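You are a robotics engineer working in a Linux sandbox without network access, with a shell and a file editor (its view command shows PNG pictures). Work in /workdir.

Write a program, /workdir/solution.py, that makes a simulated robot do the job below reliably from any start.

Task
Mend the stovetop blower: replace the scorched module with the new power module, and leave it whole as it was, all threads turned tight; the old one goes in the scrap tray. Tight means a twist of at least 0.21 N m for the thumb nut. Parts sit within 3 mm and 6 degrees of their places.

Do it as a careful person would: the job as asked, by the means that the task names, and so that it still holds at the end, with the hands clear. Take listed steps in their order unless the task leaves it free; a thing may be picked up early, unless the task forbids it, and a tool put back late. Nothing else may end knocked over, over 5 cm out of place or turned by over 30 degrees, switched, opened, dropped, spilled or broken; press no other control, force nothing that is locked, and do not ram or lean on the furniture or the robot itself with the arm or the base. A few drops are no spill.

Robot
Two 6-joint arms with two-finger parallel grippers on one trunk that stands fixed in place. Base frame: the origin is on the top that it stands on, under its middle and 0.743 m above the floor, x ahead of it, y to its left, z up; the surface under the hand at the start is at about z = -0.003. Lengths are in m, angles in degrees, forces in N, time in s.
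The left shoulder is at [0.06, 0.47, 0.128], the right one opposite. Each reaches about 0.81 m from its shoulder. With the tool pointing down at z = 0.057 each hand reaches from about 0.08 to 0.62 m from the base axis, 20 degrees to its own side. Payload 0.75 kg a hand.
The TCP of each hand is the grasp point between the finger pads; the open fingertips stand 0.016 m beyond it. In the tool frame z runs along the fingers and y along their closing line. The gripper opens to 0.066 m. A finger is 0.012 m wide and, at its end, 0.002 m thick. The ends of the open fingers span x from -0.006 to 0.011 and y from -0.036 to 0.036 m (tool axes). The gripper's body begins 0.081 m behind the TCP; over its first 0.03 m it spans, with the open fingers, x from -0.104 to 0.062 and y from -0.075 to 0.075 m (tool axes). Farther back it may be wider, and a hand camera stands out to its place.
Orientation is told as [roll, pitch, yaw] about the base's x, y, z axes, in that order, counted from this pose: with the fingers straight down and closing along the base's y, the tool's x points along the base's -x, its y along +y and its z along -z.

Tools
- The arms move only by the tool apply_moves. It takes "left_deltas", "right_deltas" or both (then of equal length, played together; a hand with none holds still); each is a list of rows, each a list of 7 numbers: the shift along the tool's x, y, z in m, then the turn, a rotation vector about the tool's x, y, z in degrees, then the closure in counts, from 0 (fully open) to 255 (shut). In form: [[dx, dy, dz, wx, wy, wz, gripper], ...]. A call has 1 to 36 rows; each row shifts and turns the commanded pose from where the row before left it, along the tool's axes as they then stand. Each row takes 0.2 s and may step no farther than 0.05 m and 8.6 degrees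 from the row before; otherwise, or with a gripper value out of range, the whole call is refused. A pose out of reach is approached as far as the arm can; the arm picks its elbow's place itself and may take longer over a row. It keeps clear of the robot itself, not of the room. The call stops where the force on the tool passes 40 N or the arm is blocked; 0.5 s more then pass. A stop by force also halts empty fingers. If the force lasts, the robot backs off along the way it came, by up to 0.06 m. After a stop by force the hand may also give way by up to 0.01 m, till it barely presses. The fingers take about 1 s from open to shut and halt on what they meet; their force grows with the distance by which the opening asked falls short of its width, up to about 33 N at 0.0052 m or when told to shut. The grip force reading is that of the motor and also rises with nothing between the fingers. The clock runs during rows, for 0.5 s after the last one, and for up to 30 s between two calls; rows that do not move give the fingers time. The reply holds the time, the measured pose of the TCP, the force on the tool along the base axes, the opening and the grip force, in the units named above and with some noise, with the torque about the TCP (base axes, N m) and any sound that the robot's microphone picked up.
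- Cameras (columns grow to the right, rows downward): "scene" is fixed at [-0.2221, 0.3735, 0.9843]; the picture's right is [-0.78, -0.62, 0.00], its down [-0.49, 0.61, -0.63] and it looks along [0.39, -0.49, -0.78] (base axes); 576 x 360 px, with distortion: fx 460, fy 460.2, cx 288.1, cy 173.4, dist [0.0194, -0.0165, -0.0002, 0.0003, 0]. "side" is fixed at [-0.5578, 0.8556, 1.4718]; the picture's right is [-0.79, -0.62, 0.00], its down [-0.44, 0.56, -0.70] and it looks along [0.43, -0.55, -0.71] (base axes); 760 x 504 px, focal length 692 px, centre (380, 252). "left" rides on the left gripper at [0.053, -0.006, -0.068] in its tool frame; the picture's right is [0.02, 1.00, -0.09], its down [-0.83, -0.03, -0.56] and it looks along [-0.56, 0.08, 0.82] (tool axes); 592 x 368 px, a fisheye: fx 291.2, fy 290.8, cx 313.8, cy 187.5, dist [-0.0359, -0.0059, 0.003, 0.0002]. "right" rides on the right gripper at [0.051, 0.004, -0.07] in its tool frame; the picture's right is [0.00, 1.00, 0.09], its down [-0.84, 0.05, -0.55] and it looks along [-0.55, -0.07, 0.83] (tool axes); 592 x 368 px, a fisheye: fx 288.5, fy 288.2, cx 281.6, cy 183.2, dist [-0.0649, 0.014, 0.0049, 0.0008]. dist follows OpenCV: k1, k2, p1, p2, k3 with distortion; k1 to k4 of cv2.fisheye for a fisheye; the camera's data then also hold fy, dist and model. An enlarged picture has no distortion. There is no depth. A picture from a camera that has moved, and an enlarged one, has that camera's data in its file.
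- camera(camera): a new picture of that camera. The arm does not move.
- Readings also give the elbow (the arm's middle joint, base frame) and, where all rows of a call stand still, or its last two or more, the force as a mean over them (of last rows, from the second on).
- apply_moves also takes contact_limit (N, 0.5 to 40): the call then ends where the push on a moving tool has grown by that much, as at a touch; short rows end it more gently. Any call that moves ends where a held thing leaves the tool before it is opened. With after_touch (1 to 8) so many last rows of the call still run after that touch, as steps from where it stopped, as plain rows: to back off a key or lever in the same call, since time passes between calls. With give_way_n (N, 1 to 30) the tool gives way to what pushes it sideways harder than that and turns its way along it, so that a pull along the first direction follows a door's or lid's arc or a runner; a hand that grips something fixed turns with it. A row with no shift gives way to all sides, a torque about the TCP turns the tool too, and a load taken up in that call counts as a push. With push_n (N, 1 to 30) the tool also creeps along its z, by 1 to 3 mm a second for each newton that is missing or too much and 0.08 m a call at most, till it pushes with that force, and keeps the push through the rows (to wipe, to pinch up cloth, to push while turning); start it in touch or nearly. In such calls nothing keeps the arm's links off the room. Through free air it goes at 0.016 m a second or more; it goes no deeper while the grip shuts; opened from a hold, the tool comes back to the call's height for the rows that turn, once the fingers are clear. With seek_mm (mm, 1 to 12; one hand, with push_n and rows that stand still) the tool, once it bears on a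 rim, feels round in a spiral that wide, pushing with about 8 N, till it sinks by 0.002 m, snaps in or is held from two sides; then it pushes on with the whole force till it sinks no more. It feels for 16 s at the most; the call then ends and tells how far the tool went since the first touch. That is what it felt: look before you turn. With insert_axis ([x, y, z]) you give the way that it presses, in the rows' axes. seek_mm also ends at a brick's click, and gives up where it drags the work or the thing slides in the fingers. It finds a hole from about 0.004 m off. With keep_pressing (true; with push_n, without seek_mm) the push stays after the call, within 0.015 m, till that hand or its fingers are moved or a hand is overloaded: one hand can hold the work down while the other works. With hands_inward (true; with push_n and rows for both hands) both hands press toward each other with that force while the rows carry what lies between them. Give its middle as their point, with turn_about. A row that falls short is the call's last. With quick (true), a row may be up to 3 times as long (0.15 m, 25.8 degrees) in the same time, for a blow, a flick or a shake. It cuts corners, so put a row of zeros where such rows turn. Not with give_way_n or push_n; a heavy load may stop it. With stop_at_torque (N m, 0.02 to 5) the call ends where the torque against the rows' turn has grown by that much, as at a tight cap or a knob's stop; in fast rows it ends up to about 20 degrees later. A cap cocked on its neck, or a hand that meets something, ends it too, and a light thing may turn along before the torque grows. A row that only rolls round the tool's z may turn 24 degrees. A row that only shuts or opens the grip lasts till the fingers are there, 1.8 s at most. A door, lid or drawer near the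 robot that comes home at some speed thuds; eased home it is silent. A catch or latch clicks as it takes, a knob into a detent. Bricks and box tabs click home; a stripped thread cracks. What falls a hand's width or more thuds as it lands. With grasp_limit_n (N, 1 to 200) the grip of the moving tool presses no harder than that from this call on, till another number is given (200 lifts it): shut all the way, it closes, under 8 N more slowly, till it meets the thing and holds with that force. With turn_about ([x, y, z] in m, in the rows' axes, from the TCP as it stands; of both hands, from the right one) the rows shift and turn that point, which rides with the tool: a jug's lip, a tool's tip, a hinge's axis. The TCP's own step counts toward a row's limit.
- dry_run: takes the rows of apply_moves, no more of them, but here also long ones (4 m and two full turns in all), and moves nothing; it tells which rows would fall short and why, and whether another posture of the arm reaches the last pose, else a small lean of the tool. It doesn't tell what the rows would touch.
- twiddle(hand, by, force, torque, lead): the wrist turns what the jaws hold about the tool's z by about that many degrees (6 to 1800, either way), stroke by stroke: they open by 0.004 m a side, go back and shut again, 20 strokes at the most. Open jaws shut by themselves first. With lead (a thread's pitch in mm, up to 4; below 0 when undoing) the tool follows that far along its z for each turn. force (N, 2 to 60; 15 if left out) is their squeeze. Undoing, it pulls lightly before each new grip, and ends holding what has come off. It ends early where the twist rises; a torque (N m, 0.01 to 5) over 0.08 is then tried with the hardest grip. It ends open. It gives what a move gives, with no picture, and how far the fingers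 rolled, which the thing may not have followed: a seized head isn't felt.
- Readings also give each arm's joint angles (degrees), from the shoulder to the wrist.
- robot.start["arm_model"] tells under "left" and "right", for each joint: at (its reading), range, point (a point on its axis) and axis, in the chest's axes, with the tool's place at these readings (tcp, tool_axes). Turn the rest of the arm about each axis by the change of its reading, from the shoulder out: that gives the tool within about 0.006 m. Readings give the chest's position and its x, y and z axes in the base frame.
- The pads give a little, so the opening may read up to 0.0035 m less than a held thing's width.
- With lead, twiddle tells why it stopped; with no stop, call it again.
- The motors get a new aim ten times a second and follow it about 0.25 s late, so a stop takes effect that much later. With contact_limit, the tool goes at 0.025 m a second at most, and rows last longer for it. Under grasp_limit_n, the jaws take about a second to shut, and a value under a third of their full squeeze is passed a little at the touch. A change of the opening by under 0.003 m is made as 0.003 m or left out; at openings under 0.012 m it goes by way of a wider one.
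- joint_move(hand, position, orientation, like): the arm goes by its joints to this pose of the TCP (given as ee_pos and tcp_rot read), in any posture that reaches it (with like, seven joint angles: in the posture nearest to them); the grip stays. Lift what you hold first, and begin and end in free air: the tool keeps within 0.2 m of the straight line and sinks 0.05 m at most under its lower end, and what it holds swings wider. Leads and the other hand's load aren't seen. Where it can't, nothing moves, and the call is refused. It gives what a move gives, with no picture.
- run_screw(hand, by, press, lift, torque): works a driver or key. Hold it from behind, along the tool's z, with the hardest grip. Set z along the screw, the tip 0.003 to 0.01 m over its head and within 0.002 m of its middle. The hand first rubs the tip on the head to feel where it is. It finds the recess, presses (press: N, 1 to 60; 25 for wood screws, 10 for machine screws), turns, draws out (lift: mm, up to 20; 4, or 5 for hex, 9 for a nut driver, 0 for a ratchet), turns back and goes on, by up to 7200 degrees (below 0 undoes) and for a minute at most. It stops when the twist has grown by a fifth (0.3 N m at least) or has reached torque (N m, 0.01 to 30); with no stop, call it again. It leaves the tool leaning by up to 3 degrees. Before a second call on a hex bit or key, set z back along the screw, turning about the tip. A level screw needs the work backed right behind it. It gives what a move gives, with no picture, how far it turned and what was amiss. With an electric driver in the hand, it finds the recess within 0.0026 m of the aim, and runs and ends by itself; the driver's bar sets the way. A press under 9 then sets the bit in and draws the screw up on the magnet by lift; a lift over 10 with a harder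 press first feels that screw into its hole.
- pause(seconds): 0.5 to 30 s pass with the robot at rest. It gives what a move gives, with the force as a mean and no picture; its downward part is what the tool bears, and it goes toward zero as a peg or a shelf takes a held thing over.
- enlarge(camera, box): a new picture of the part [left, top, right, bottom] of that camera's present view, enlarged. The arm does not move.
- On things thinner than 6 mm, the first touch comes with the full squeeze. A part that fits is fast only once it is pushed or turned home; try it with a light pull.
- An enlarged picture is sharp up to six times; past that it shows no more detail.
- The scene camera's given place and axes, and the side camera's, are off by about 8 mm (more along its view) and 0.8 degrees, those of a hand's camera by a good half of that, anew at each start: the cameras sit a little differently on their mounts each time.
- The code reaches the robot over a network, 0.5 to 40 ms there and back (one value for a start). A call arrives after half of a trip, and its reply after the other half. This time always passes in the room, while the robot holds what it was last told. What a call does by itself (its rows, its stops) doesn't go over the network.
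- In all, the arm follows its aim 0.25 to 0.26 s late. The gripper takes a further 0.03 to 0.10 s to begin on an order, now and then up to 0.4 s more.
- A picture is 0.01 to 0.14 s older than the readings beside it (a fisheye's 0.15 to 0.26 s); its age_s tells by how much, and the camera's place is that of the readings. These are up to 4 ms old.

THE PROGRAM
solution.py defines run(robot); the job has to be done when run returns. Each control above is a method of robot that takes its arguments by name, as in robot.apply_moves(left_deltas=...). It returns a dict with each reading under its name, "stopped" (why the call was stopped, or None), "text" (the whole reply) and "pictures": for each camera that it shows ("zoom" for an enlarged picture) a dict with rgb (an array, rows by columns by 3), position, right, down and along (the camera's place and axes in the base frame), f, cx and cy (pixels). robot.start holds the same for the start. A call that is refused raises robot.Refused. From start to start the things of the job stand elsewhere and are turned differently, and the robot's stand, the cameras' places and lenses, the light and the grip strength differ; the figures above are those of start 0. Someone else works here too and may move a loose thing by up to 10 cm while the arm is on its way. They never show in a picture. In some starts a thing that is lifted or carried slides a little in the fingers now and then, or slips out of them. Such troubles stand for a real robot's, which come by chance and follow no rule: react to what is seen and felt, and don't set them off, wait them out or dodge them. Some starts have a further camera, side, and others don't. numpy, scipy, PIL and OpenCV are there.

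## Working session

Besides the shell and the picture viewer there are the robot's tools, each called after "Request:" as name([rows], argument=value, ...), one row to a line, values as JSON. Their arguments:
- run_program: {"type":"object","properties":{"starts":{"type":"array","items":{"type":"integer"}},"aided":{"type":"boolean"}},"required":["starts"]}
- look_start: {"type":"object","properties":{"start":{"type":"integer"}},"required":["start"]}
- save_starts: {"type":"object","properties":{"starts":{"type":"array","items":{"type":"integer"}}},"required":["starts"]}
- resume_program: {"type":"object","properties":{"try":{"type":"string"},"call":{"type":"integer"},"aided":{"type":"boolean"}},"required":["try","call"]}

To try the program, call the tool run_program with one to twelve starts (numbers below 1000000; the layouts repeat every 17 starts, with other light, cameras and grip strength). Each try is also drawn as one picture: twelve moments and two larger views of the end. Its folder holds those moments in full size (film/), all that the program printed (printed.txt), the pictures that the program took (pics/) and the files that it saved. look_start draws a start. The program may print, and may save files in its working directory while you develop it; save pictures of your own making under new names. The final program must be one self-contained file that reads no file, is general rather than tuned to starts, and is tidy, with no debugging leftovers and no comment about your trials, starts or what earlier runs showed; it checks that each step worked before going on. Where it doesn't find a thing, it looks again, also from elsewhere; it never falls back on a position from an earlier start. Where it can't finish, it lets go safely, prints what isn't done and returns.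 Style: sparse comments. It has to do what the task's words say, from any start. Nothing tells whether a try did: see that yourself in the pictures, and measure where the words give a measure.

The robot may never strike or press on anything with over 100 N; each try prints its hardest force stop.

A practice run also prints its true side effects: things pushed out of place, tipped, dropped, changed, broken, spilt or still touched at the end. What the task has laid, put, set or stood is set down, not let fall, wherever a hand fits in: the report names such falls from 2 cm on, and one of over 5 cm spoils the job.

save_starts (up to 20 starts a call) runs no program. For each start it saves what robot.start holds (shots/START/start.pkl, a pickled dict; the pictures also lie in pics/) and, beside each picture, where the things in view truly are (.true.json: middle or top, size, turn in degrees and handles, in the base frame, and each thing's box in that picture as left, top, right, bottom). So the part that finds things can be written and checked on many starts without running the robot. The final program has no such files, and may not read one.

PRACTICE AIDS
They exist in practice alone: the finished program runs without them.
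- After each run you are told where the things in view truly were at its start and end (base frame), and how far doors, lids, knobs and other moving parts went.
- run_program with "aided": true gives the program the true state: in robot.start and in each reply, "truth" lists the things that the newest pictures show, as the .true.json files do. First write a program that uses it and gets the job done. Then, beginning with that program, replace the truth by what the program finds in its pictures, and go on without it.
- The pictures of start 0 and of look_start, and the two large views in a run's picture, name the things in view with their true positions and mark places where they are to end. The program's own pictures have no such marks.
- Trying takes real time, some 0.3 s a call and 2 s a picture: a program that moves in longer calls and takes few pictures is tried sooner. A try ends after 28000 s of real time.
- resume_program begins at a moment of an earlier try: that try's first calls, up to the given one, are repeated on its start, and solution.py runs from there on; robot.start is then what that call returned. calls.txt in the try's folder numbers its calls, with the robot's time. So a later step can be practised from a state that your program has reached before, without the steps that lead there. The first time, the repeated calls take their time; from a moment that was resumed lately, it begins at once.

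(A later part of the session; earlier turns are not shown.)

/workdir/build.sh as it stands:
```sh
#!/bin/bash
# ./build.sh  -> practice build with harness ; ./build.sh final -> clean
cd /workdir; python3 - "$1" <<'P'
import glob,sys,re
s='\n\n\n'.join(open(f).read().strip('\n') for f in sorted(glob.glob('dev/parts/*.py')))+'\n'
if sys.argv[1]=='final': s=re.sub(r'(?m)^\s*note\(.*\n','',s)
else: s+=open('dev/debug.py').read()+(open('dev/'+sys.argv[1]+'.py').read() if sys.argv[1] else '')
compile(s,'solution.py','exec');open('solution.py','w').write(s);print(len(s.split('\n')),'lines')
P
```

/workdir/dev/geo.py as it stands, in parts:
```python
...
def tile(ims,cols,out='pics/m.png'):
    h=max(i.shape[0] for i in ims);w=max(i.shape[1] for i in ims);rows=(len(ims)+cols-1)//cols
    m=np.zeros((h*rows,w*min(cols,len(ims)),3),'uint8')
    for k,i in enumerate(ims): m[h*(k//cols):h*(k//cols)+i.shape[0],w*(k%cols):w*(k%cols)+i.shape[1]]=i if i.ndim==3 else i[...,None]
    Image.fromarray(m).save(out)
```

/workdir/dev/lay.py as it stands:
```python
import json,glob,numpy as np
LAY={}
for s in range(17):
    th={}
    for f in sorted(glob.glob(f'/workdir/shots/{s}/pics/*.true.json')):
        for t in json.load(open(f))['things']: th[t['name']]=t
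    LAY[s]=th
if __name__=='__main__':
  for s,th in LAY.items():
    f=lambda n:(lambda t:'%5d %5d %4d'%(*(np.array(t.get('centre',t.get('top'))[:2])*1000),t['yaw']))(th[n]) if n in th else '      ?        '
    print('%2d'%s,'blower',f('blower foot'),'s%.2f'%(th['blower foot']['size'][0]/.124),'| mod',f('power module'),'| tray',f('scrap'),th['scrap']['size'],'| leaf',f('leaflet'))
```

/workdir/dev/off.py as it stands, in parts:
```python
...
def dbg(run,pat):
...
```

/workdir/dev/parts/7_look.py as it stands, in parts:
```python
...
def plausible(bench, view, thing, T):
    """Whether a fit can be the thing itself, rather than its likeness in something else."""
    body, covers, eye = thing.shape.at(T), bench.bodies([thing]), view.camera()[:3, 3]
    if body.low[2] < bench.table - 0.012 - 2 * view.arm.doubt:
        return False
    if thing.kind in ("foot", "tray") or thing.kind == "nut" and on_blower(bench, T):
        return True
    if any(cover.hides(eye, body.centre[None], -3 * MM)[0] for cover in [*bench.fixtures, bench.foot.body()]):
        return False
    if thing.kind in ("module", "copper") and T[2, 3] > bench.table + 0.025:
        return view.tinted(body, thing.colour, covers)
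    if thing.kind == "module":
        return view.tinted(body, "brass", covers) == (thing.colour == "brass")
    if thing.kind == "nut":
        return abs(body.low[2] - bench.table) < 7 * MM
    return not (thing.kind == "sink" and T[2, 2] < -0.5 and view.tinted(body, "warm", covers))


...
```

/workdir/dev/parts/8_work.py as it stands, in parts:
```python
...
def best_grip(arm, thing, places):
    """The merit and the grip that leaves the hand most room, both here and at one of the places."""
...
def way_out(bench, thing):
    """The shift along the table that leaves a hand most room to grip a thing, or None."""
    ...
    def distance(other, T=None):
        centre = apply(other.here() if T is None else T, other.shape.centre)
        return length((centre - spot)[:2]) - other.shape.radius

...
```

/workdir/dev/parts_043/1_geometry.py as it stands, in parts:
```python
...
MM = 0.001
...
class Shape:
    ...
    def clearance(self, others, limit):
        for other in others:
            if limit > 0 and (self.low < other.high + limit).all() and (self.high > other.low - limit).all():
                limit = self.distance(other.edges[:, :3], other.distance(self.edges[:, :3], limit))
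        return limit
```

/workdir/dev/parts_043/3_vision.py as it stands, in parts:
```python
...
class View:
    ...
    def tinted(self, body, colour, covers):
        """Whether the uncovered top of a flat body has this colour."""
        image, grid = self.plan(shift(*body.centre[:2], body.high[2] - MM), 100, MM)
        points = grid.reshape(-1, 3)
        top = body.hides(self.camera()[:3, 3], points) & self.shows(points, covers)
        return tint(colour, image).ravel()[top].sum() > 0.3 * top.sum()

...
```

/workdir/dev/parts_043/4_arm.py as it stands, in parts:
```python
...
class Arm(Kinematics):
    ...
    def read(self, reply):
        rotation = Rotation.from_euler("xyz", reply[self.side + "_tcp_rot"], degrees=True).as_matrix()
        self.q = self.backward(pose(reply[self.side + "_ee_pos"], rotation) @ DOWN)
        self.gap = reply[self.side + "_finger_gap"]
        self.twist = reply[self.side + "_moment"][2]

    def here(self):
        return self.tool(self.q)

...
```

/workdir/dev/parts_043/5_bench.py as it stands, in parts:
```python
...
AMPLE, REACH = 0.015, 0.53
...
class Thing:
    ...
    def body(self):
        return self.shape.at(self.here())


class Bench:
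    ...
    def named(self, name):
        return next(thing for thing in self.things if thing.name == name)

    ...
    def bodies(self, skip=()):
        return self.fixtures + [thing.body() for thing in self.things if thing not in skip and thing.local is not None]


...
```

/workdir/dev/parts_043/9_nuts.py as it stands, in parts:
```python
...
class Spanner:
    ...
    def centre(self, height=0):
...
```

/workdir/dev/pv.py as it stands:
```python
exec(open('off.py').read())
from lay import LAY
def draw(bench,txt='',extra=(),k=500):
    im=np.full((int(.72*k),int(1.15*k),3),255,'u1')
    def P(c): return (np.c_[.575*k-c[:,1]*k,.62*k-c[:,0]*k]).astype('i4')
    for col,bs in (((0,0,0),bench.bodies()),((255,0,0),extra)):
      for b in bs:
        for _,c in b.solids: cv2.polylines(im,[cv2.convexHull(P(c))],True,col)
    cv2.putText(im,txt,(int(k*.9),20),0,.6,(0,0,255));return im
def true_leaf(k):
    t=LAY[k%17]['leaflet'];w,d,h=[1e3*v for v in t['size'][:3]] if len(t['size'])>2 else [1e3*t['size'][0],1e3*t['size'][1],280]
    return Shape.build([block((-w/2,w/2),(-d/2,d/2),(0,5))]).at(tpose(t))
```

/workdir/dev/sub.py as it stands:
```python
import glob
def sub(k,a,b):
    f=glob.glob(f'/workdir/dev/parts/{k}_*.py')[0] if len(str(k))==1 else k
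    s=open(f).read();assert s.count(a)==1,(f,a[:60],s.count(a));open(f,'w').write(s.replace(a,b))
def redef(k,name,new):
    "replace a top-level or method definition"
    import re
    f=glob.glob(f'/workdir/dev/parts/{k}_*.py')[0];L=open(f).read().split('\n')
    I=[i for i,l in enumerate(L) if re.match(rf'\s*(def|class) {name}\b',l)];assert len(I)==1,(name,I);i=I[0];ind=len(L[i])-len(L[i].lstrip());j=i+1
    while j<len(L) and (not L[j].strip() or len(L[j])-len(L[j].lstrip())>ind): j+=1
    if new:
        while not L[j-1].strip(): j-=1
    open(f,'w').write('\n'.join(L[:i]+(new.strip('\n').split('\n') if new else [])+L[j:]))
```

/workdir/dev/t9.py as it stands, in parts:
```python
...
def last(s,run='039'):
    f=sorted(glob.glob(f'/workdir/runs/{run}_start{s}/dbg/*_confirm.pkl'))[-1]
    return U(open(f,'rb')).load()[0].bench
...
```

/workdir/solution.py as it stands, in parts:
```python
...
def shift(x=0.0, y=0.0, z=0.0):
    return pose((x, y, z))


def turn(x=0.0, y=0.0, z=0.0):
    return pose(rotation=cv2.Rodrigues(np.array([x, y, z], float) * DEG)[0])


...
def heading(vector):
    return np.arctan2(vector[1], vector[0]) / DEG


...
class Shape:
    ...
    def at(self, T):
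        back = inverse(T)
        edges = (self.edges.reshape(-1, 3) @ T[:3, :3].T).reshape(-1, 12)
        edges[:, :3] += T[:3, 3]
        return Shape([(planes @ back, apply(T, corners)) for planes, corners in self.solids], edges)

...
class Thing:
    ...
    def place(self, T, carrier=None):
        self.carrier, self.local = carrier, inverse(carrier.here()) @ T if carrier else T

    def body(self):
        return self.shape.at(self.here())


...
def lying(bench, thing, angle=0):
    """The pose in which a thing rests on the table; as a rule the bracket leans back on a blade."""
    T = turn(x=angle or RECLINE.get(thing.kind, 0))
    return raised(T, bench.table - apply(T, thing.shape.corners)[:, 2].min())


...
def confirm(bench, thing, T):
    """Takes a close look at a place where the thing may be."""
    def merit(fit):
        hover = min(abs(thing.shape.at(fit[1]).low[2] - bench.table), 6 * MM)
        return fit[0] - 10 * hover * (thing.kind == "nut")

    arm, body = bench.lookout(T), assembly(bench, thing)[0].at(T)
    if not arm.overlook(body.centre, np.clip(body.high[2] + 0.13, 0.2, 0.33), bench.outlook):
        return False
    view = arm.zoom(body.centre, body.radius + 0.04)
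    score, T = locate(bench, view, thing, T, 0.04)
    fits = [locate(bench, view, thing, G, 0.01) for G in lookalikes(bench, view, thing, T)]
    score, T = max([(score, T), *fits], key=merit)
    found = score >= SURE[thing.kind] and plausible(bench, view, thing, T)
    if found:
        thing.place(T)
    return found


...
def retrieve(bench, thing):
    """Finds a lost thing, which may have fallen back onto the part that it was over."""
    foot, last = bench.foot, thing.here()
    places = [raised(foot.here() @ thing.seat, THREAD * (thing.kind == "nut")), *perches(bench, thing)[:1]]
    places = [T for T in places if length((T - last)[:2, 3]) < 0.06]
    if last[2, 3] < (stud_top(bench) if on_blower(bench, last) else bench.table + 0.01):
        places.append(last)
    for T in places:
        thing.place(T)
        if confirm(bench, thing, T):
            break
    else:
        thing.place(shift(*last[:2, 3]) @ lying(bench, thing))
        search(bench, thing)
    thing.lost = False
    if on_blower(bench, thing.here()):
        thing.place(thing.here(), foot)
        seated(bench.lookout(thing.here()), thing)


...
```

```bash
cd /workdir; mkdir -p hard; cp runs/044_start510/dbg/0364_confirm.pkl hard/510_0364.pkl; cd dev; cat > t15.py <<'E'
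exec(open('pv.py').read())
for name,J,x in dbg('044_start510','0364_c'):
    b=J.bench;t=b.named('scorched module')
    tile([draw(b,name,k=800),cv2.imread('/workdir/runs/044_start510/dbg/0360_confirm.jpg')[...,::-1]],2)
    print(b.main.side,[ (o.name,(o.here()[:3,3]*1e3).round()) for o in b.things])
    print([best_grip(a,t,[t.here()])[0] for a in b.arms], way_out(b,t))
    print(t.body().clearance(b.bodies([t]),AMPLE))
E
python3 t15.py
```

```text
left [('blower', array([125.,  58.,  -6.])), ('scorched module', array([232.,  90., -10.])), ('copper plate', array([228.,  50.,  -7.])), ('heat sink', array([261., 143.,  -4.])), ('motor bracket', array([ 22., 202.,   5.])), ('power module', array([ 95., -59.,  -6.])), ('scrap tray', array([  66., -241.,   -5.])), ('first nut', array([140., 202.,  -4.])), ('second nut', array([219., 262.,  -4.]))]
[np.float64(-0.016350206527716543), -1] None
-0.0015244461363343013
```

View /workdir/pics/m.png

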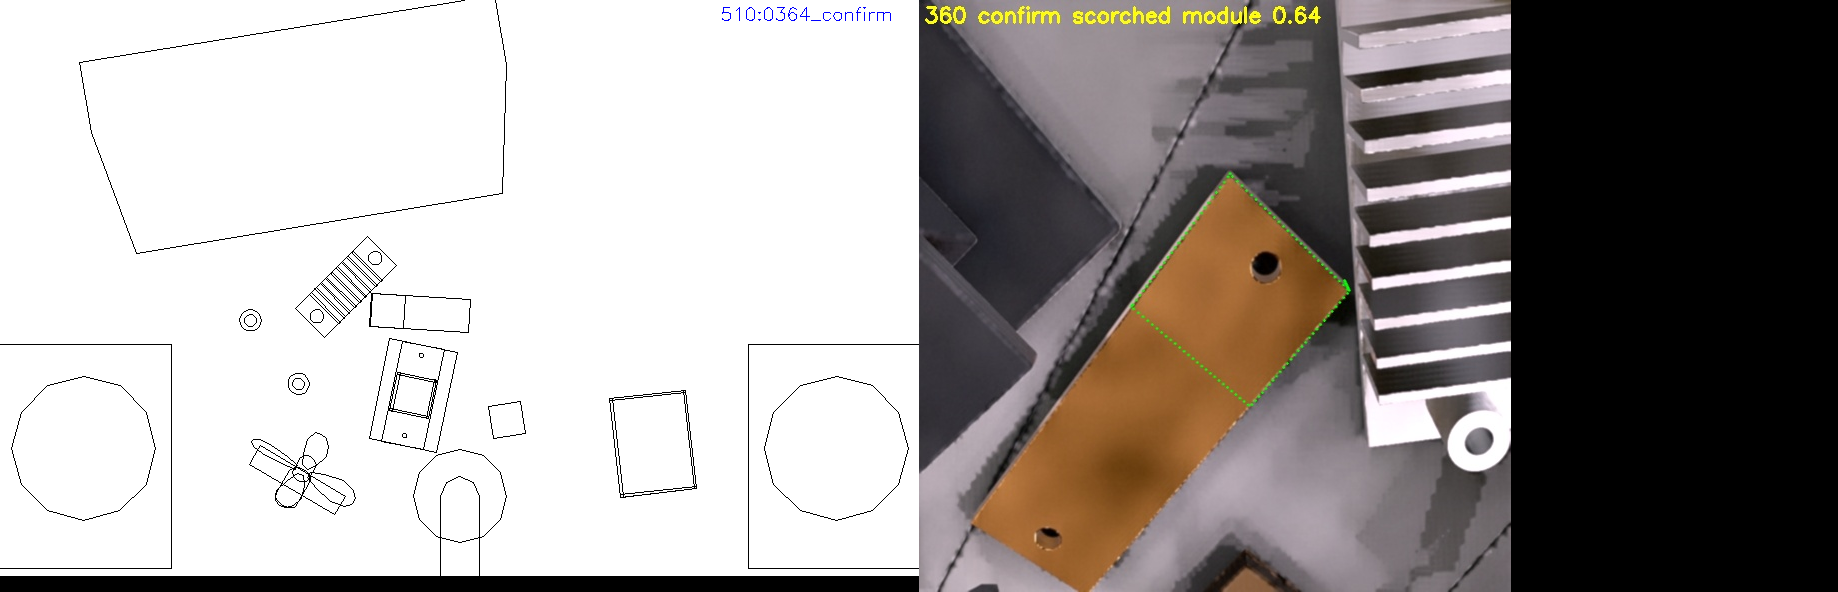

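```bash
cd /workdir/dev; python3 - <<'E'
from sub import *
sub(7,'''        return view.tinted(body, "brass", covers) == (thing.colour == "brass")
''','''        apart = all(cover.distance(body.centre[None], AMPLE) > MM for cover in covers)
        return apart and view.tinted(body, "brass", covers) == (thing.colour == "brass")
''')
E
cat > t15.py <<'E'
exec(open('pv.py').read())
for run in ('044_start510','044_start502','044_start504','044_start506','044_start508'):
  import os
  L=[l.split()[0] for l in open(f'/workdir/runs/{run}/log.txt') if ' confirm ' in l and 'module' in l]
  for c in L:
   for name,J,x in dbg(run,'%04d_confirm'%int(c)):
    b=J.bench;v,n,T=x;t=b.named(n)
    if t.kind=='module': print(name,n,(T[:3,3]*1e3).round(),plausible(b,v,t,T))
E
python3 t15.py; cd ..; grep -v '  moved' runs/044_start506/log.txt | grep -B45 "doesn't go onto" | grep -v ' look heat' | cut -c1-150; ./tw 044_start504
```

```text
510:0071_confirm power module [ 95. -59.  -6.] True
510:0360_confirm scorched module [232.  90. -10.] False
502:0071_confirm power module [  41. -114.   -4.] True
502:0383_confirm power module [ 130. -145.   -5.] True
504:0071_confirm power module [112.  12.  -5.] True
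506:0069_confirm power module [196. -32.  -5.] True
506:0378_confirm power module [195. -33.  -5.] True
508:0071_confirm power module [179. 150.  -6.] True
461 grip heat sink 15.00
468 closed heat sink -0.31 [-1.1 0.8 0.3 -0.1 0.1 -0.1]
474 look blower 0.62 [-1.2 0.1 0.9 0.1 -0.1 0.1]
487 entry 0 0 [0.6 0.5] [-0.3 0.1 60.0 -0.0 -0.0 -0.2]
494 entry 0 0 [1.1 0.4] [-0.0 -0.4 59.7 -0.3 0.2 0.1]
505 entry 0 0 [4.4 4.8] [1.4 -0.7 55.9 0.2 -0.0 0.0]
507 entry 0 0 [10.5 11.9] [1.8 -0.7 49.3 1.2 0.2 -0.0]
509 entry 0 0 [15.1 17.6] [2.1 -0.5 44.1 2.1 0.5 -0.1]
530 entry 0 0 [1.0 0.1] [-1.1 -0.1 60.0 -0.8 -0.2 -0.1]
544 entry 0 0 [1.3 0.4] [-0.1 1.6 59.6 -0.3 0.4 0.1]
558 entry 0 0 [0.8 0.1] [0.3 -1.3 60.0 -0.4 0.1 -0.1]
573 entry 0 0 [1.3 1.3] [1.9 1.2 59.2 -0.0 -0.0 -0.2]
581 entry 0 0 [0.5 0.4] [-1.4 -1.5 60.0 -0.1 -0.1 -0.2]
594 entry 0 0 [4.2 5.3] [2.2 -1.2 55.8 0.7 -0.1 0.1]
596 entry 0 0 [9.1 10.3] [2.2 -1.1 50.8 1.1 0.4 0.0]
598 entry 0 0 [13.4 16.7] [2.2 -0.8 45.5 2.3 0.2 -0.1]
613 entry 0 0 [0.8 0.8] [-0.8 1.7 59.7 -0.3 -0.4 0.0]
615 AGAIN the heat sink doesn't go onto the studs
## 504
1148 tighten 2622: <0.7> 4 6 7 7 <0.8> 10 7 8 3 <0.6> 4 10 7 7 <0.6> 7 4 9 8 <0.1> =f0
   <1.2> 5 9 1 11 10 9 <1.2> 11 3 9 6 5 12 <0.6> 10 12 14 10 8 16 <0.8> =s0
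   <0.2> 27 35 37 41 <0.2> =f2
   <0.5> 21 22 28 27 32 37 35 36 <0.5> =s1
   <0.0> 17 10 9 8 34 44 (-2,4,-4°) <0.3> =f2
   <0.2> 35 51 <0.1> =s2
   
```

```bash
cd /workdir/dev; python3 - <<'E'
from sub import *
sub(5,'''    def body(self):
        return self.shape.at(self.here())
''','''    def refind(self, T):
        """A part that looks the same from both ends is taken to have turned the shorter way."""
        if self.kind in ("copper", "sink") and T[:3, 0] @ self.here()[:3, 0] < 0:
            self.seat = self.seat @ turn(z=180)
        self.place(T)

    def body(self):
        return self.shape.at(self.here())
''')
sub(7,'''    if found:
        thing.place(T)
''','''    if found:
        thing.refind(T)
''')
sub('z','''        thing.place(T)
        if confirm''','''        thing.refind(T)
        if confirm''')
sub('z','''        thing.place(shift(*last[:2, 3]) @ lying(bench, thing))''','''        thing.refind(shift(*last[:2, 3]) @ turn(z=heading(last[:2, 0])) @ lying(bench, thing))''')
E
cd ..; ./build.sh final; grep -c 'note(' solution.py; rm -f runs/044_start{502,504,506,508,510}/dbg/*_{look,confirm,misfit,calib,scan}.pkl; du -sh .; cd dev; cat plan4.py | head -30; timeout 500 python3 plan4.py 3 2>&1 | tail -12
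```

```text
2065 lines
0
1.9G	.
# tumbled / displaced parts: plan4.py LAYOUTS
src=open('plan.py').read().split("for k in map(int,sys.argv")[0];exec(src)
import copy,os
_search=search
NEXT={('nut',25):0,('nut',102):90,('bracket',5):0,('sink',50):0,('sink',125):90,('copper',55):0,('module',45):0}
def search(b,t,v=None):
    if v: return _search(b,t,v)
    T=t.here();a=heading([T[2,2],T[2,1]]);key=min((k for k in NEXT if k[0]==t.kind),key=lambda k:abs(k[1]-a))
    t.place(shift(*T[:2,3])@turn(z=heading(T[:2,0]))@lying(b,t,NEXT[key]))
CASES={'motor bracket':[0,-90,85],'heat sink':[0,90,180],'copper plate':[0],'power module':[0],'first nut':[0,41,90,180]}
for k in map(int,sys.argv[1:]):
    L=LAY[k];OUT=[];job=Job(Fake(k));rng=np.random.default_rng(k+int(os.environ.get('SEED',0)))
    while job.steps:
        lab,act,sub_=job.steps.pop(0)
        if act is put_on:
          for ang in CASES.get(sub_.name,[]):
            for a in job.bench.arms: a.robot=None
            b=copy.deepcopy(job.bench);t=b.named(sub_.name);OUT=[];t0=time.time();home=t.here()[:2,3]
            for a in b.arms: a.q=a.joints(a.home);a.away=False
            for n in range(2000):
                p=home+(b.foot.here()[:2,3]-home)*rng.uniform(0,1)**2+rng.normal(0,.025+n*1e-4,2)
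                t.place(shift(*p)@turn(z=heading(t.here()[:2,0])+rng.normal(0,35 if t.kind!='nut' else 200))@lying(b,t,ang))
                if t.body().clearance(b.bodies([t]),.02)>.012 and length(p-b.foot.here()[:2,3])>.07: break
            try: put_on(b,t);r='ok'
            except Trouble as e: r='FAIL '+str(e)+' '+str([f.name for f in traceback.extract_tb(e.__traceback__)][2:])
            print(k,t.kind,ang,(p*100).round(),int(time.time()-t0),' '.join(OUT).replace('/0','').replace(' >','>'),r,flush=True)
        act(job.bench,sub_)
3 module 0 [11. -4.] 0 Lpow:8/8@50>39 ok
3 copper 0 [ 3. 25.] 0 Lcop:12@22>39 ok
3 sink 0 [13. 21.] 0 Lhea:15@26>39 ok
3 sink 90 [12. 17.] 1 Lhea:15/90@31>29 Lhea:14@29>39 ok
3 sink 180 [14. 22.] 2 Lhea:15/180@26>25 Lhea:15/90@25>31 Lhea:15@31>39 ok
3 bracket 0 [28. 28.] 0 Lmot:7@29>39 ok
3 bracket -90 [27. 29.] 2 Lmot:15/90@27>23 Lmot:15@23>39 ok
3 bracket 85 [23. 31.] 2 Lmot:15/85@23>29 Lmot:15@29>39 ok
3 nut 0 [ 6. 12.] 2 Lfir:11@34>36 s40(8.6)>36 ok
3 nut 41 [ 4. 11.] 6 Rfir:6/41@58>51 Lfir:11@43>36 s40(8.6)>36 ok
3 nut 90 [ 6. 10.] 14 Rfir:6/74@57>47 Lfir:13/74@47>41 Lfir:9@41>36 s40(8.6)>36 ok
3 nut 180 [ 9. 14.] 51 Rfir:13/164@61>49 Lfir:7/155@45>32 Lfir:8/106@32>32 Lfir:7/74@32>41 Lfir:9@41>36 s40(8.6)>36 ok
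```

Request:
run_program(starts=[160,161,162,163,164,165,166,167,168,169,170,171])

```text
start 160: the program ran to its end; ended at 2287 s after 1165 calls; force stops 0; side effects: none; picture: runs/046_start160/film.png
truly, at the start (base frame, m): blower foot middle [0.199, 0.185, 0.067], turned -107.0 degrees; power module middle [0.172, -0.008, -0.003], turned -82.0 degrees; copper plate middle [0.199, 0.185, 0.082], turned -107.0 degrees; heat sink middle [0.199, 0.185, 0.105], turned -107.0 degrees; motor bracket middle [0.187, 0.188, 0.142], turned -107.0 degrees; propeller middle [0.159, 0.197, 0.148], turned -107.0 degrees; thumb nut middle [0.213, 0.231, 0.14], turned 102.0 degrees; thumb nut middle [0.185, 0.138, 0.138], turned -107.0 degrees; scrap top [0.223, -0.11, -0.005], turned 130.0 degrees; leaflet middle [0.398, 0.236, 0.123], turned -94.0 degrees
truly, at the end (base frame, m): blower foot middle [0.208, 0.179, 0.067], turned -117.0 degrees; power module middle [0.208, 0.18, 0.073], turned -27.0 degrees; copper plate middle [0.207, 0.179, 0.082], turned -117.0 degrees; heat sink middle [0.207, 0.179, 0.105], turned -117.0 degrees; motor bracket middle [0.197, 0.186, 0.142], turned -117.0 degrees; propeller middle [0.171, 0.199, 0.148], turned -117.0 degrees; thumb nut middle [0.23, 0.223, 0.138], turned 133.0 degrees; thumb nut middle [0.186, 0.136, 0.138], turned 53.0 degrees; scorched module middle [0.228, -0.115, 0.001], turned 129.0 degrees; scrap top [0.223, -0.11, -0.005], turned 130.0 degrees; leaflet middle [0.398, 0.236, 0.123], turned -94.0 degrees
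Mishap: the fingers missed the power module
The blower is mended, and the scorched module is in the scrap tray.

start 161: the program ran to its end; ended at 2014 s after 1069 calls; force stops 0; side effects: none; picture: runs/046_start161/film.png
truly, at the start (base frame, m): blower foot middle [0.132, 0.002, 0.068], turned -72.0 degrees; power module middle [0.04, -0.147, -0.004], turned -155.0 degrees; copper plate middle [0.132, 0.002, 0.084], turned -72.0 degrees; heat sink middle [0.132, 0.002, 0.107], turned -72.0 degrees; motor bracket middle [0.12, -0.002, 0.145], turned -72.0 degrees; propeller middle [0.092, -0.012, 0.15], turned -72.0 degrees; thumb nut middle [0.117, 0.049, 0.141], turned 54.0 degrees; thumb nut middle [0.148, -0.046, 0.142], turned 105.0 degrees; scorched module middle [0.132, 0.002, 0.074], turned -72.0 degrees; scrap top [0.22, -0.119, -0.006], turned 24.0 degrees; scrap tray middle [0.22, -0.119, 0.002], turned 24.0 degrees; leaflet middle [0.362, 0.297, 0.133], turned -78.0 degrees
truly, at the end (base frame, m): blower foot middle [0.123, -0.009, 0.068], turned -67.0 degrees; power module middle [0.123, -0.009, 0.074], turned -67.0 degrees; copper plate middle [0.123, -0.009, 0.084], turned -67.0 degrees; heat sink middle [0.123, -0.01, 0.107], turned -67.0 degrees; motor bracket middle [0.111, -0.014, 0.145], turned -67.0 degrees; propeller middle [0.084, -0.026, 0.15], turned -67.0 degrees; thumb nut middle [0.104, 0.037, 0.141], turned 98.0 degrees; thumb nut middle [0.142, -0.055, 0.141], turned -158.0 degrees; scorched module middle [0.22, -0.118, 0.0], turned 113.0 degrees; scrap top [0.22, -0.119, -0.006], turned 24.0 degrees; leaflet middle [0.362, 0.297, 0.133], turned -78.0 degrees
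The blower is mended, and the scorched module is in the scrap tray.

start 162: the program ran to its end; ended at 2056 s after 1054 calls; force stops 0; side effects: none; picture: runs/046_start162/film.png
truly, at the start (base frame, m): blower foot middle [0.136, -0.013, 0.077], turned -100.0 degrees; power module middle [0.043, -0.113, 0.002], turned -159.0 degrees; copper plate middle [0.136, -0.013, 0.093], turned -100.0 degrees; heat sink middle [0.136, -0.013, 0.117], turned -100.0 degrees; motor bracket middle [0.123, -0.01, 0.157], turned -100.0 degrees; propeller middle [0.093, -0.005, 0.163], turned -100.0 degrees; thumb nut middle [0.146, 0.038, 0.155], turned -116.0 degrees; thumb nut middle [0.127, -0.064, 0.153], turned -100.0 degrees; scorched module middle [0.136, -0.013, 0.083], turned -100.0 degrees; scrap top [0.222, -0.257, 0.0], turned -89.0 degrees; leaflet middle [0.326, 0.369, 0.12], turned -76.0 degrees; scrap tray middle [0.222, -0.257, 0.008], turned -89.0 degrees
truly, at the end (base frame, m): blower foot middle [0.14, -0.003, 0.077], turned -100.0 degrees; power module middle [0.14, -0.003, 0.083], turned -10.0 degrees; copper plate middle [0.141, -0.003, 0.093], turned -100.0 degrees; heat sink middle [0.14, -0.003, 0.117], turned -100.0 degrees; motor bracket middle [0.126, -0.001, 0.157], turned -100.0 degrees; propeller middle [0.096, 0.005, 0.163], turned -100.0 degrees; thumb nut middle [0.149, 0.048, 0.153], turned -55.0 degrees; thumb nut middle [0.131, -0.055, 0.153], turned -164.0 degrees; scorched module middle [0.22, -0.263, 0.006], turned -179.0 degrees; scrap top [0.222, -0.257, 0.0], turned -89.0 degrees; leaflet middle [0.326, 0.369, 0.12], turned -76.0 degrees; scrap tray middle [0.222, -0.257, 0.008], turned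 -89.0 degrees
The blower is mended, and the scorched module is in the scrap tray.

start 163: the program ran to its end; ended at 2604 s after 1352 calls; force stops 0; side effects: none; picture: runs/046_start163/film.png
truly, at the start (base frame, m): blower foot middle [0.131, 0.097, 0.071], turned -32.0 degrees; power module middle [0.106, -0.274, 0.004], turned 159.0 degrees; copper plate middle [0.131, 0.097, 0.085], turned -32.0 degrees; heat sink middle [0.131, 0.097, 0.107], turned -32.0 degrees; motor bracket middle [0.125, 0.087, 0.142], turned -32.0 degrees; propeller middle [0.11, 0.063, 0.147], turned -32.0 degrees; thumb nut middle [0.092, 0.122, 0.14], turned 25.0 degrees; thumb nut middle [0.17, 0.072, 0.14], turned -42.0 degrees; scorched module middle [0.131, 0.097, 0.076], turned -32.0 degrees; scrap top [0.254, -0.13, 0.002], turned 128.0 degrees; leaflet middle [0.421, 0.205, 0.123], turned -103.0 degrees
truly, at the end (base frame, m): blower foot middle [0.138, 0.1, 0.071], turned -46.0 degrees; power module middle [0.138, 0.1, 0.076], turned 44.0 degrees; copper plate middle [0.138, 0.1, 0.085], turned -46.0 degrees; heat sink middle [0.139, 0.1, 0.107], turned -46.0 degrees; motor bracket middle [0.13, 0.092, 0.142], turned -46.0 degrees; propeller middle [0.11, 0.073, 0.147], turned -46.0 degrees; thumb nut middle [0.106, 0.133, 0.139], turned -118.0 degrees; thumb nut middle [0.17, 0.066, 0.138], turned -99.0 degrees; scorched module middle [0.248, -0.133, 0.008], turned -142.0 degrees; scrap top [0.254, -0.13, 0.002], turned 128.0 degrees; leaflet middle [0.421, 0.205, 0.123], turned -103.0 degrees; scrap tray middle [0.254, -0.13, 0.01], turned 128.0 degrees
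Mishap: stopped in row 21 (left hand): the held thing left the tool; the commanded pose is now the measured one
The blower is mended, and the scorched module is in the scrap tray.

start 164: the program ran to its end; ended at 1606 s after 594 calls; force stops 0; side effects: none; picture: runs/046_start164/film.png
truly, at the start (base frame, m): blower foot middle [0.154, -0.141, 0.067], turned -108.0 degrees; power module middle [0.111, 0.012, 0.0], turned 51.0 degrees; copper plate middle [0.154, -0.141, 0.081], turned -108.0 degrees; heat sink middle [0.154, -0.141, 0.102], turned -108.0 degrees; motor bracket middle [0.143, -0.138, 0.138], turned -108.0 degrees; propeller middle [0.117, -0.129, 0.143], turned -108.0 degrees; thumb nut middle [0.169, -0.097, 0.136], turned 8.0 degrees; thumb nut middle [0.14, -0.185, 0.134], turned -108.0 degrees; scorched module middle [0.154, -0.141, 0.072], turned -108.0 degrees; scrap top [0.023, -0.307, -0.002], turned -163.0 degrees; scrap tray middle [0.023, -0.307, 0.006], turned -163.0 degrees; leaflet middle [0.46, 0.161, 0.135], turned -97.0 degrees
truly, at the end (base frame, m): blower foot middle [0.15, -0.143, 0.067], turned -108.0 degrees; power module middle [0.108, 0.025, 0.0], turned 52.0 degrees; copper plate middle [0.287, -0.074, -0.002], turned 135.0 degrees; heat sink middle [0.097, -0.012, 0.02], turned 51.0 degrees; motor bracket middle [0.239, -0.279, 0.025], turned -90.0 degrees; propeller middle [0.222, -0.279, 0.047], turned -90.0 degrees; thumb nut middle [0.258, -0.14, 0.001], turned -69.0 degrees; thumb nut middle [0.296, -0.18, 0.001], turned -170.0 degrees; scorched module middle [0.016, -0.308, 0.003], turned -72.0 degrees; scrap top [0.023, -0.307, -0.002], turned -163.0 degrees; leaflet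 middle [0.46, 0.161, 0.135], turned -97.0 degrees; scrap tray middle [0.023, -0.307, 0.006], turned -163.0 degrees
Mishap: stopped in row 14 (right hand): the held thing left the tool; the commanded pose is now the measured one
Mishap: the heat sink can't be found
Mishap: stopped in row 22 (right hand): the held thing left the tool; the commanded pose is now the measured one
Mishap: the hand can't get at the power module
Mishap: the power module can't be found
Mishap: the hand can't get at the power module
Mishap: the hand can't get at the power module
Mishap: the hand can't get at the power module
Mishap: the power module can't be found
Mishap: the hand can't get at the power module
Not done: put the power module on; put the copper plate on; put the heat sink on; put the motor bracket on; put the second nut on; put the first nut on; tighten the nuts; clear the left hand; clear the right hand.

start 165: the program ran to its end; ended at 2309 s after 1166 calls; force stops 0; side effects: none; picture: runs/046_start165/film.png
truly, at the start (base frame, m): blower foot middle [0.092, -0.126, 0.072], turned -137.0 degrees; power module middle [0.207, -0.093, 0.004], turned -137.0 degrees; copper plate middle [0.092, -0.126, 0.087], turned -137.0 degrees; heat sink middle [0.092, -0.126, 0.108], turned -137.0 degrees; motor bracket middle [0.084, -0.117, 0.144], turned -137.0 degrees; propeller middle [0.064, -0.097, 0.15], turned -137.0 degrees; thumb nut middle [0.126, -0.094, 0.141], turned -137.0 degrees; thumb nut middle [0.058, -0.159, 0.141], turned 100.0 degrees; scorched module middle [0.092, -0.126, 0.077], turned -137.0 degrees; scrap top [0.237, -0.335, 0.003], turned -92.0 degrees; leaflet middle [0.39, 0.294, 0.133], turned -91.0 degrees; scrap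 tray middle [0.237, -0.335, 0.011], turned -92.0 degrees
truly, at the end (base frame, m): blower foot middle [0.099, -0.124, 0.072], turned -143.0 degrees; power module middle [0.099, -0.124, 0.077], turned 127.0 degrees; copper plate middle [0.099, -0.125, 0.087], turned -143.0 degrees; heat sink middle [0.099, -0.124, 0.108], turned -143.0 degrees; motor bracket middle [0.092, -0.115, 0.144], turned -143.0 degrees; propeller middle [0.075, -0.093, 0.15], turned -143.0 degrees; thumb nut middle [0.136, -0.096, 0.141], turned -68.0 degrees; thumb nut middle [0.062, -0.153, 0.141], turned -98.0 degrees; scorched module middle [0.232, -0.336, 0.008], turned -2.0 degrees; scrap top [0.237, -0.335, 0.003], turned -92.0 degrees; leaflet middle [0.39, 0.294, 0.133], turned -91.0 degrees; scrap tray middle [0.237, -0.335, 0.011], turned -92.0 degrees
Mishap: the hand can't get at the copper plate
Mishap: the hand can't get at the copper plate
The blower is mended, and the scorched module is in the scrap tray.

start 166: the program ran to its end; ended at 2531 s after 1326 calls; force stops 0; side effects: none; picture: runs/046_start166/film.png
truly, at the start (base frame, m): blower foot middle [0.171, 0.098, 0.075], turned -125.0 degrees; power module middle [0.202, -0.031, 0.0], turned -21.0 degrees; heat sink middle [0.171, 0.098, 0.115], turned -125.0 degrees; motor bracket middle [0.159, 0.106, 0.155], turned -125.0 degrees; propeller middle [0.134, 0.123, 0.161], turned -125.0 degrees; thumb nut middle [0.2, 0.14, 0.152], turned 164.0 degrees; thumb nut middle [0.141, 0.055, 0.152], turned -6.0 degrees; scorched module middle [0.171, 0.098, 0.081], turned -125.0 degrees; scrap top [0.204, -0.233, -0.002], turned -91.0 degrees; leaflet middle [0.339, 0.446,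 0.12], turned -83.0 degrees; scrap tray middle [0.204, -0.233, 0.006], turned -91.0 degrees
truly, at the end (base frame, m): blower foot middle [0.167, 0.1, 0.075], turned -129.0 degrees; power module middle [0.167, 0.1, 0.081], turned 141.0 degrees; copper plate middle [0.166, 0.101, 0.091], turned -129.0 degrees; heat sink middle [0.166, 0.1, 0.115], turned -129.0 degrees; motor bracket middle [0.156, 0.109, 0.155], turned -128.0 degrees; propeller middle [0.132, 0.128, 0.161], turned -128.0 degrees; thumb nut middle [0.199, 0.141, 0.151], turned 165.0 degrees; thumb nut middle [0.134, 0.06, 0.151], turned 55.0 degrees; scorched module middle [0.202, -0.233, 0.004], turned 179.0 degrees; scrap top [0.204, -0.233, -0.002], turned -91.0 degrees; leaflet middle [0.339, 0.446, 0.12], turned -83.0 degrees; scrap tray middle [0.204, -0.233, 0.006], turned -91.0 degrees
Mishap: stopped in row 8 (left hand): the held thing left the tool; the commanded pose is now the measured one
The blower is mended, and the scorched module is in the scrap tray.

start 167: the program ran to its end; ended at 2226 s after 1101 calls; force stops 0; side effects: none; picture: runs/046_start167/film.png
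truly, at the start (base frame, m): blower foot middle [0.083, 0.171, 0.07], turned -122.0 degrees; power module middle [0.204, -0.013, 0.003], turned -113.0 degrees; copper plate middle [0.083, 0.171, 0.085], turned -122.0 degrees; heat sink middle [0.083, 0.171, 0.107], turned -122.0 degrees; motor bracket middle [0.073, 0.177, 0.143], turned -122.0 degrees; propeller middle [0.049, 0.192, 0.148], turned -122.0 degrees; thumb nut middle [0.108, 0.21, 0.139], turned -122.0 degrees; thumb nut middle [0.059, 0.131, 0.141], turned -42.0 degrees; scorched module middle [0.083, 0.171, 0.076], turned -122.0 degrees; scrap top [0.158, -0.248, 0.001], turned -89.0 degrees; leaflet middle [0.382, 0.276, 0.14], turned -96.0 degrees; scrap tray middle [0.158, -0.248, 0.009], turned -89.0 degrees
truly, at the end (base frame, m): blower foot middle [0.093, 0.178, 0.07], turned -126.0 degrees; power module middle [0.093, 0.178, 0.076], turned -126.0 degrees; copper plate middle [0.093, 0.178, 0.085], turned -125.0 degrees; heat sink middle [0.093, 0.178, 0.107], turned -126.0 degrees; motor bracket middle [0.083, 0.185, 0.143], turned -126.0 degrees; propeller middle [0.06, 0.201, 0.148], turned -126.0 degrees; thumb nut middle [0.12, 0.216, 0.139], turned -84.0 degrees; thumb nut middle [0.065, 0.14, 0.139], turned -106.0 degrees; scorched module middle [0.155, -0.249, 0.007], turned 1.0 degrees; scrap top [0.158, -0.248, 0.001], turned -89.0 degrees; leaflet middle [0.382, 0.276, 0.14], turned -96.0 degrees; scrap tray middle [0.158, -0.248, 0.009], turned -89.0 degrees
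Mishap: the fingers missed the power module
The blower is mended, and the scorched module is in the scrap tray.

start 168: the program ran to its end; ended at 2157 s after 1047 calls; force stops 0; side effects: none; picture: runs/046_start168/film.png
truly, at the start (base frame, m): blower foot middle [0.163, -0.01, 0.07], turned -66.0 degrees; power module middle [0.177, 0.148, 0.003], turned 120.0 degrees; copper plate middle [0.163, -0.01, 0.084], turned -66.0 degrees; heat sink middle [0.163, -0.01, 0.105], turned -66.0 degrees; motor bracket middle [0.152, -0.015, 0.141], turned -66.0 degrees; propeller middle [0.127, -0.026, 0.146], turned -66.0 degrees; thumb nut middle [0.145, 0.033, 0.137], turned -66.0 degrees; thumb nut middle [0.182, -0.052, 0.139], turned 33.0 degrees; scorched module middle [0.163, -0.01, 0.075], turned -66.0 degrees; scrap top [0.196, -0.244, 0.001], turned -96.0 degrees; leaflet middle [0.394, 0.283, 0.129], turned -91.0 degrees; scrap tray middle [0.196, -0.244, 0.009], turned -96.0 degrees
truly, at the end (base frame, m): blower foot middle [0.149, -0.016, 0.07], turned -82.0 degrees; power module middle [0.149, -0.016, 0.075], turned -172.0 degrees; copper plate middle [0.149, -0.016, 0.084], turned -81.0 degrees; heat sink middle [0.15, -0.016, 0.105], turned -82.0 degrees; motor bracket middle [0.137, -0.017, 0.141], turned -81.0 degrees; propeller middle [0.11, -0.021, 0.146], turned -81.0 degrees; thumb nut middle [0.142, 0.03, 0.137], turned -120.0 degrees; thumb nut middle [0.156, -0.061, 0.137], turned 146.0 degrees; scorched module middle [0.193, -0.245, 0.007], turned -5.0 degrees; scrap top [0.196, -0.244, 0.001], turned -96.0 degrees; leaflet middle [0.394, 0.283, 0.129], turned -91.0 degrees; scrap tray middle [0.196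, -0.244, 0.009], turned -96.0 degrees
The blower is mended, and the scorched module is in the scrap tray.

start 169: the program ran to its end; ended at 2236 s after 1142 calls; force stops 0; side effects: none; picture: runs/046_start169/film.png
truly, at the start (base frame, m): blower foot middle [0.161, 0.017, 0.072], turned -108.0 degrees; power module middle [0.199, 0.189, 0.005], turned -54.0 degrees; copper plate middle [0.161, 0.017, 0.087], turned -107.0 degrees; heat sink middle [0.161, 0.017, 0.109], turned -107.0 degrees; motor bracket middle [0.149, 0.02, 0.145], turned -107.0 degrees; propeller middle [0.122, 0.029, 0.15], turned -107.0 degrees; thumb nut middle [0.175, 0.061, 0.142], turned -11.0 degrees; thumb nut middle [0.147, -0.028, 0.141], turned -107.0 degrees; scrap top [0.09, -0.226, 0.003], turned -23.0 degrees; leaflet middle [0.446, 0.29, 0.139], turned -86.0 degrees; scrap tray middle [0.09, -0.226, 0.011], turned -23.0 degrees
truly, at the end (base frame, m): blower foot middle [0.166, 0.017, 0.072], turned -100.0 degrees; power module middle [0.167, 0.017, 0.078], turned 170.0 degrees; copper plate middle [0.167, 0.017, 0.087], turned -100.0 degrees; heat sink middle [0.166, 0.017, 0.109], turned -101.0 degrees; motor bracket middle [0.154, 0.019, 0.145], turned -100.0 degrees; propeller middle [0.127, 0.024, 0.15], turned -100.0 degrees; thumb nut middle [0.175, 0.063, 0.141], turned -158.0 degrees; thumb nut middle [0.158, -0.029, 0.141], turned 59.0 degrees; scorched module middle [0.087, -0.227, 0.008], turned -113.0 degrees; scrap top [0.09, -0.226, 0.003], turned -23.0 degrees; leaflet middle [0.446, 0.29, 0.139], turned -86.0 degrees; scrap tray middle [0.09, -0.226, 0.011], turned -23.0 degrees
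The blower is mended, and the scorched module is in the scrap tray.

start 170: the program ran to its end; ended at 2140 s after 1090 calls; force stops 0; side effects: none; picture: runs/046_start170/film.png
truly, at the start (base frame, m): blower foot middle [0.129, 0.068, 0.077], turned -10.0 degrees; power module middle [0.099, -0.051, 0.003], turned -172.0 degrees; copper plate middle [0.129, 0.068, 0.093], turned -10.0 degrees; heat sink middle [0.129, 0.068, 0.117], turned -10.0 degrees; motor bracket middle [0.126, 0.055, 0.156], turned -10.0 degrees; propeller middle [0.121, 0.025, 0.162], turned -10.0 degrees; thumb nut middle [0.078, 0.077, 0.152], turned -10.0 degrees; thumb nut middle [0.179, 0.059, 0.153], turned 65.0 degrees; scorched module middle [0.129, 0.068, 0.083], turned -10.0 degrees; scrap top [0.069, -0.234, 0.0], turned 6.0 degrees; leaflet middle [0.449, 0.2, 0.136], turned -81.0 degrees; scrap tray middle [0.069, -0.234, 0.009], turned 6.0 degrees
truly, at the end (base frame, m): blower foot middle [0.132, 0.074, 0.077], turned -13.0 degrees; power module middle [0.133, 0.074, 0.083], turned 167.0 degrees; copper plate middle [0.133, 0.074, 0.093], turned -13.0 degrees; heat sink middle [0.132, 0.074, 0.117], turned -13.0 degrees; motor bracket middle [0.13, 0.061, 0.156], turned -13.0 degrees; propeller middle [0.123, 0.031, 0.162], turned -13.0 degrees; thumb nut middle [0.082, 0.085, 0.153], turned 71.0 degrees; thumb nut middle [0.182, 0.062, 0.152], turned -70.0 degrees; scorched module middle [0.07, -0.236, 0.007], turned 96.0 degrees; scrap top [0.069, -0.234, 0.0], turned 6.0 degrees; leaflet middle [0.449, 0.2, 0.136], turned -81.0 degrees; scrap tray middle [0.069, -0.234, 0.009], turned 6.0 degrees
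The blower is mended, and the scorched module is in the scrap tray.

start 171: the program ran to its end; ended at 1924 s after 927 calls; force stops 0; side effects: none; picture: runs/046_start171/film.png
truly, at the start (base frame, m): blower foot middle [0.257, -0.101, 0.076], turned -91.0 degrees; power module middle [0.273, 0.095, -0.001], turned 111.0 degrees; copper plate middle [0.257, -0.101, 0.093], turned -91.0 degrees; heat sink middle [0.257, -0.101, 0.117], turned -91.0 degrees; motor bracket middle [0.243, -0.101, 0.158], turned -91.0 degrees; propeller middle [0.212, -0.1, 0.164], turned -91.0 degrees; thumb nut middle [0.259, -0.048, 0.155], turned -61.0 degrees; thumb nut middle [0.256, -0.154, 0.154], turned -91.0 degrees; scorched module middle [0.257, -0.101, 0.082], turned -91.0 degrees; scrap top [0.218, -0.299, -0.004], turned -89.0 degrees; leaflet middle [0.481, 0.306, 0.118], turned -78.0 degrees; scrap tray middle [0.218, -0.299, 0.004], turned -89.0 degrees
truly, at the end (base frame, m): blower foot middle [0.256, -0.096, 0.076], turned -92.0 degrees; power module middle [0.256, -0.096, 0.082], turned 178.0 degrees; copper plate middle [0.257, -0.096, 0.093], turned -92.0 degrees; heat sink middle [0.256, -0.096, 0.117], turned -92.0 degrees; motor bracket middle [0.243, -0.096, 0.158], turned -92.0 degrees; propeller middle [0.211, -0.095, 0.164], turned -92.0 degrees; thumb nut middle [0.258, -0.043, 0.154], turned 150.0 degrees; thumb nut middle [0.255, -0.15, 0.154], turned -115.0 degrees; scorched module middle [0.221, -0.304, 0.003], turned -179.0 degrees; scrap top [0.218, -0.299, -0.004], turned -89.0 degrees; scrap tray middle [0.218, -0.299, 0.004], turned -89.0 degrees; leaflet middle [0.481, 0.306, 0.118], turned -78.0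 degrees
The blower is mended, and the scorched module is in the scrap tray.
```

```bash
cd /workdir; cp -r dev/parts dev/parts_046; cp solution.py dev/sol_046.py; cat pm_; ls runs/046_start164/pics | sed -n '1,400p' | grep png | tr '\n' ' ' | sed 's/.png//g' | cut -c1-2500; tail -5 runs/046_start164/calls.txt | cut -c1-200
```

```text
#!/usr/bin/env python3
# pm_ RUN COLS SIZE n,n,n : montage of the program's own pictures
import sys,glob,cv2,numpy as np
r,c,s=sys.argv[1],int(sys.argv[2]),int(sys.argv[3]);I=[]
for n in sys.argv[4].split(','):
    im=cv2.imread(glob.glob(f'/workdir/runs/{r}/pics/{int(n):03d}_*.png')[0]);im=(255*(im/np.percentile(im,97)).clip(0,1)**.7).astype('u1')
    im=cv2.resize(im,(s,s),interpolation=cv2.INTER_AREA);cv2.putText(im,n,(4,18),0,.6,(0,255,255),2);I.append(im)
I+=[0*I[0]]*(-len(I)%c)
cv2.imwrite('/workdir/pics/m.png',np.vstack([np.hstack(I[k:k+c]) for k in range(0,len(I),c)]))
000_left 000_right 000_scene 000_side 005_left 007_left 010_left 012_left 015_left 019_right 021_right 024_right 026_right 029_right 033_right 037_right 041_zoom 043_zoom 046_zoom 048_zoom 051_zoom 053_zoom 056_zoom 059_zoom 061_zoom 064_zoom 068_zoom 070_zoom 072_zoom 075_zoom 077_zoom 079_zoom 082_zoom 084_zoom 086_zoom 089_zoom 093_zoom 096_zoom 099_zoom 112_zoom 125_zoom 129_zoom 133_zoom 137_zoom 141_zoom 152_zoom 156_zoom 159_zoom 171_zoom 181_zoom 190_zoom 191_zoom 193_zoom 194_zoom 197_zoom 199_zoom 206_zoom 209_zoom 221_zoom 231_zoom 235_zoom 238_zoom 242_zoom 245_zoom 249_zoom 256_zoom 257_zoom 259_zoom 260_zoom 262_zoom 264_zoom 272_zoom 275_zoom 282_zoom 285_zoom 292_zoom 295_zoom 301_zoom 308_right 310_right 312_right 314_zoom 316_zoom 318_zoom 320_zoom 322_zoom 325_zoom 327_zoom 329_zoom 331_zoom 334_left 336_left 338_left 340_left 342_left 346_right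 348_right 350_right 352_right 354_right 357_zoom 359_zoom 361_zoom 364_zoom 366_zoom 369_zoom 372_zoom 374_zoom 378_zoom 380_zoom 383_zoom 385_zoom 387_zoom 389_zoom 391_zoom 395_zoom 398_zoom 400_zoom 403_zoom 405_right 407_right 409_right 411_zoom 415_zoom 435_zoom 443_right 445_right 447_right 449_zoom 451_zoom 454_zoom 471_zoom 473_zoom 480_zoom 482_zoom 487_zoom 489_right 491_right 493_right 495_zoom 497_zoom 500_zoom 503_zoom 505_zoom 508_zoom 511_left 513_left 515_left 517_left 519_left 522_right 524_right 526_right 528_right 530_right 533_zoom 535_zoom 538_zoom 540_zoom 542_zoom 544_zoom 546_zoom 548_zoom 550_zoom 552_zoom 555_zoom 558_zoom 563_zoom 567_zoom 572_zoom 576_zoom 578_right 580_right 582_right 584_zoom 586_zoom 588_zoom 591_zoom 593_zoom 595_zoom 598_left 600_left 602_left 604_left 606_left 609_right 611_right 613_right 615_right 617_right 620_zoom 622_zoom 624_zoom 627_zoom 629_zoom 631_zoom 633_zoom 635_zoom 638_zoom 641_zoom 
590 1567.6 s apply_moves
591 1567.6 s enlarge
592 1598.8 s apply_moves
593 1601.2 s apply_moves
594 1606.1 s apply_moves
```

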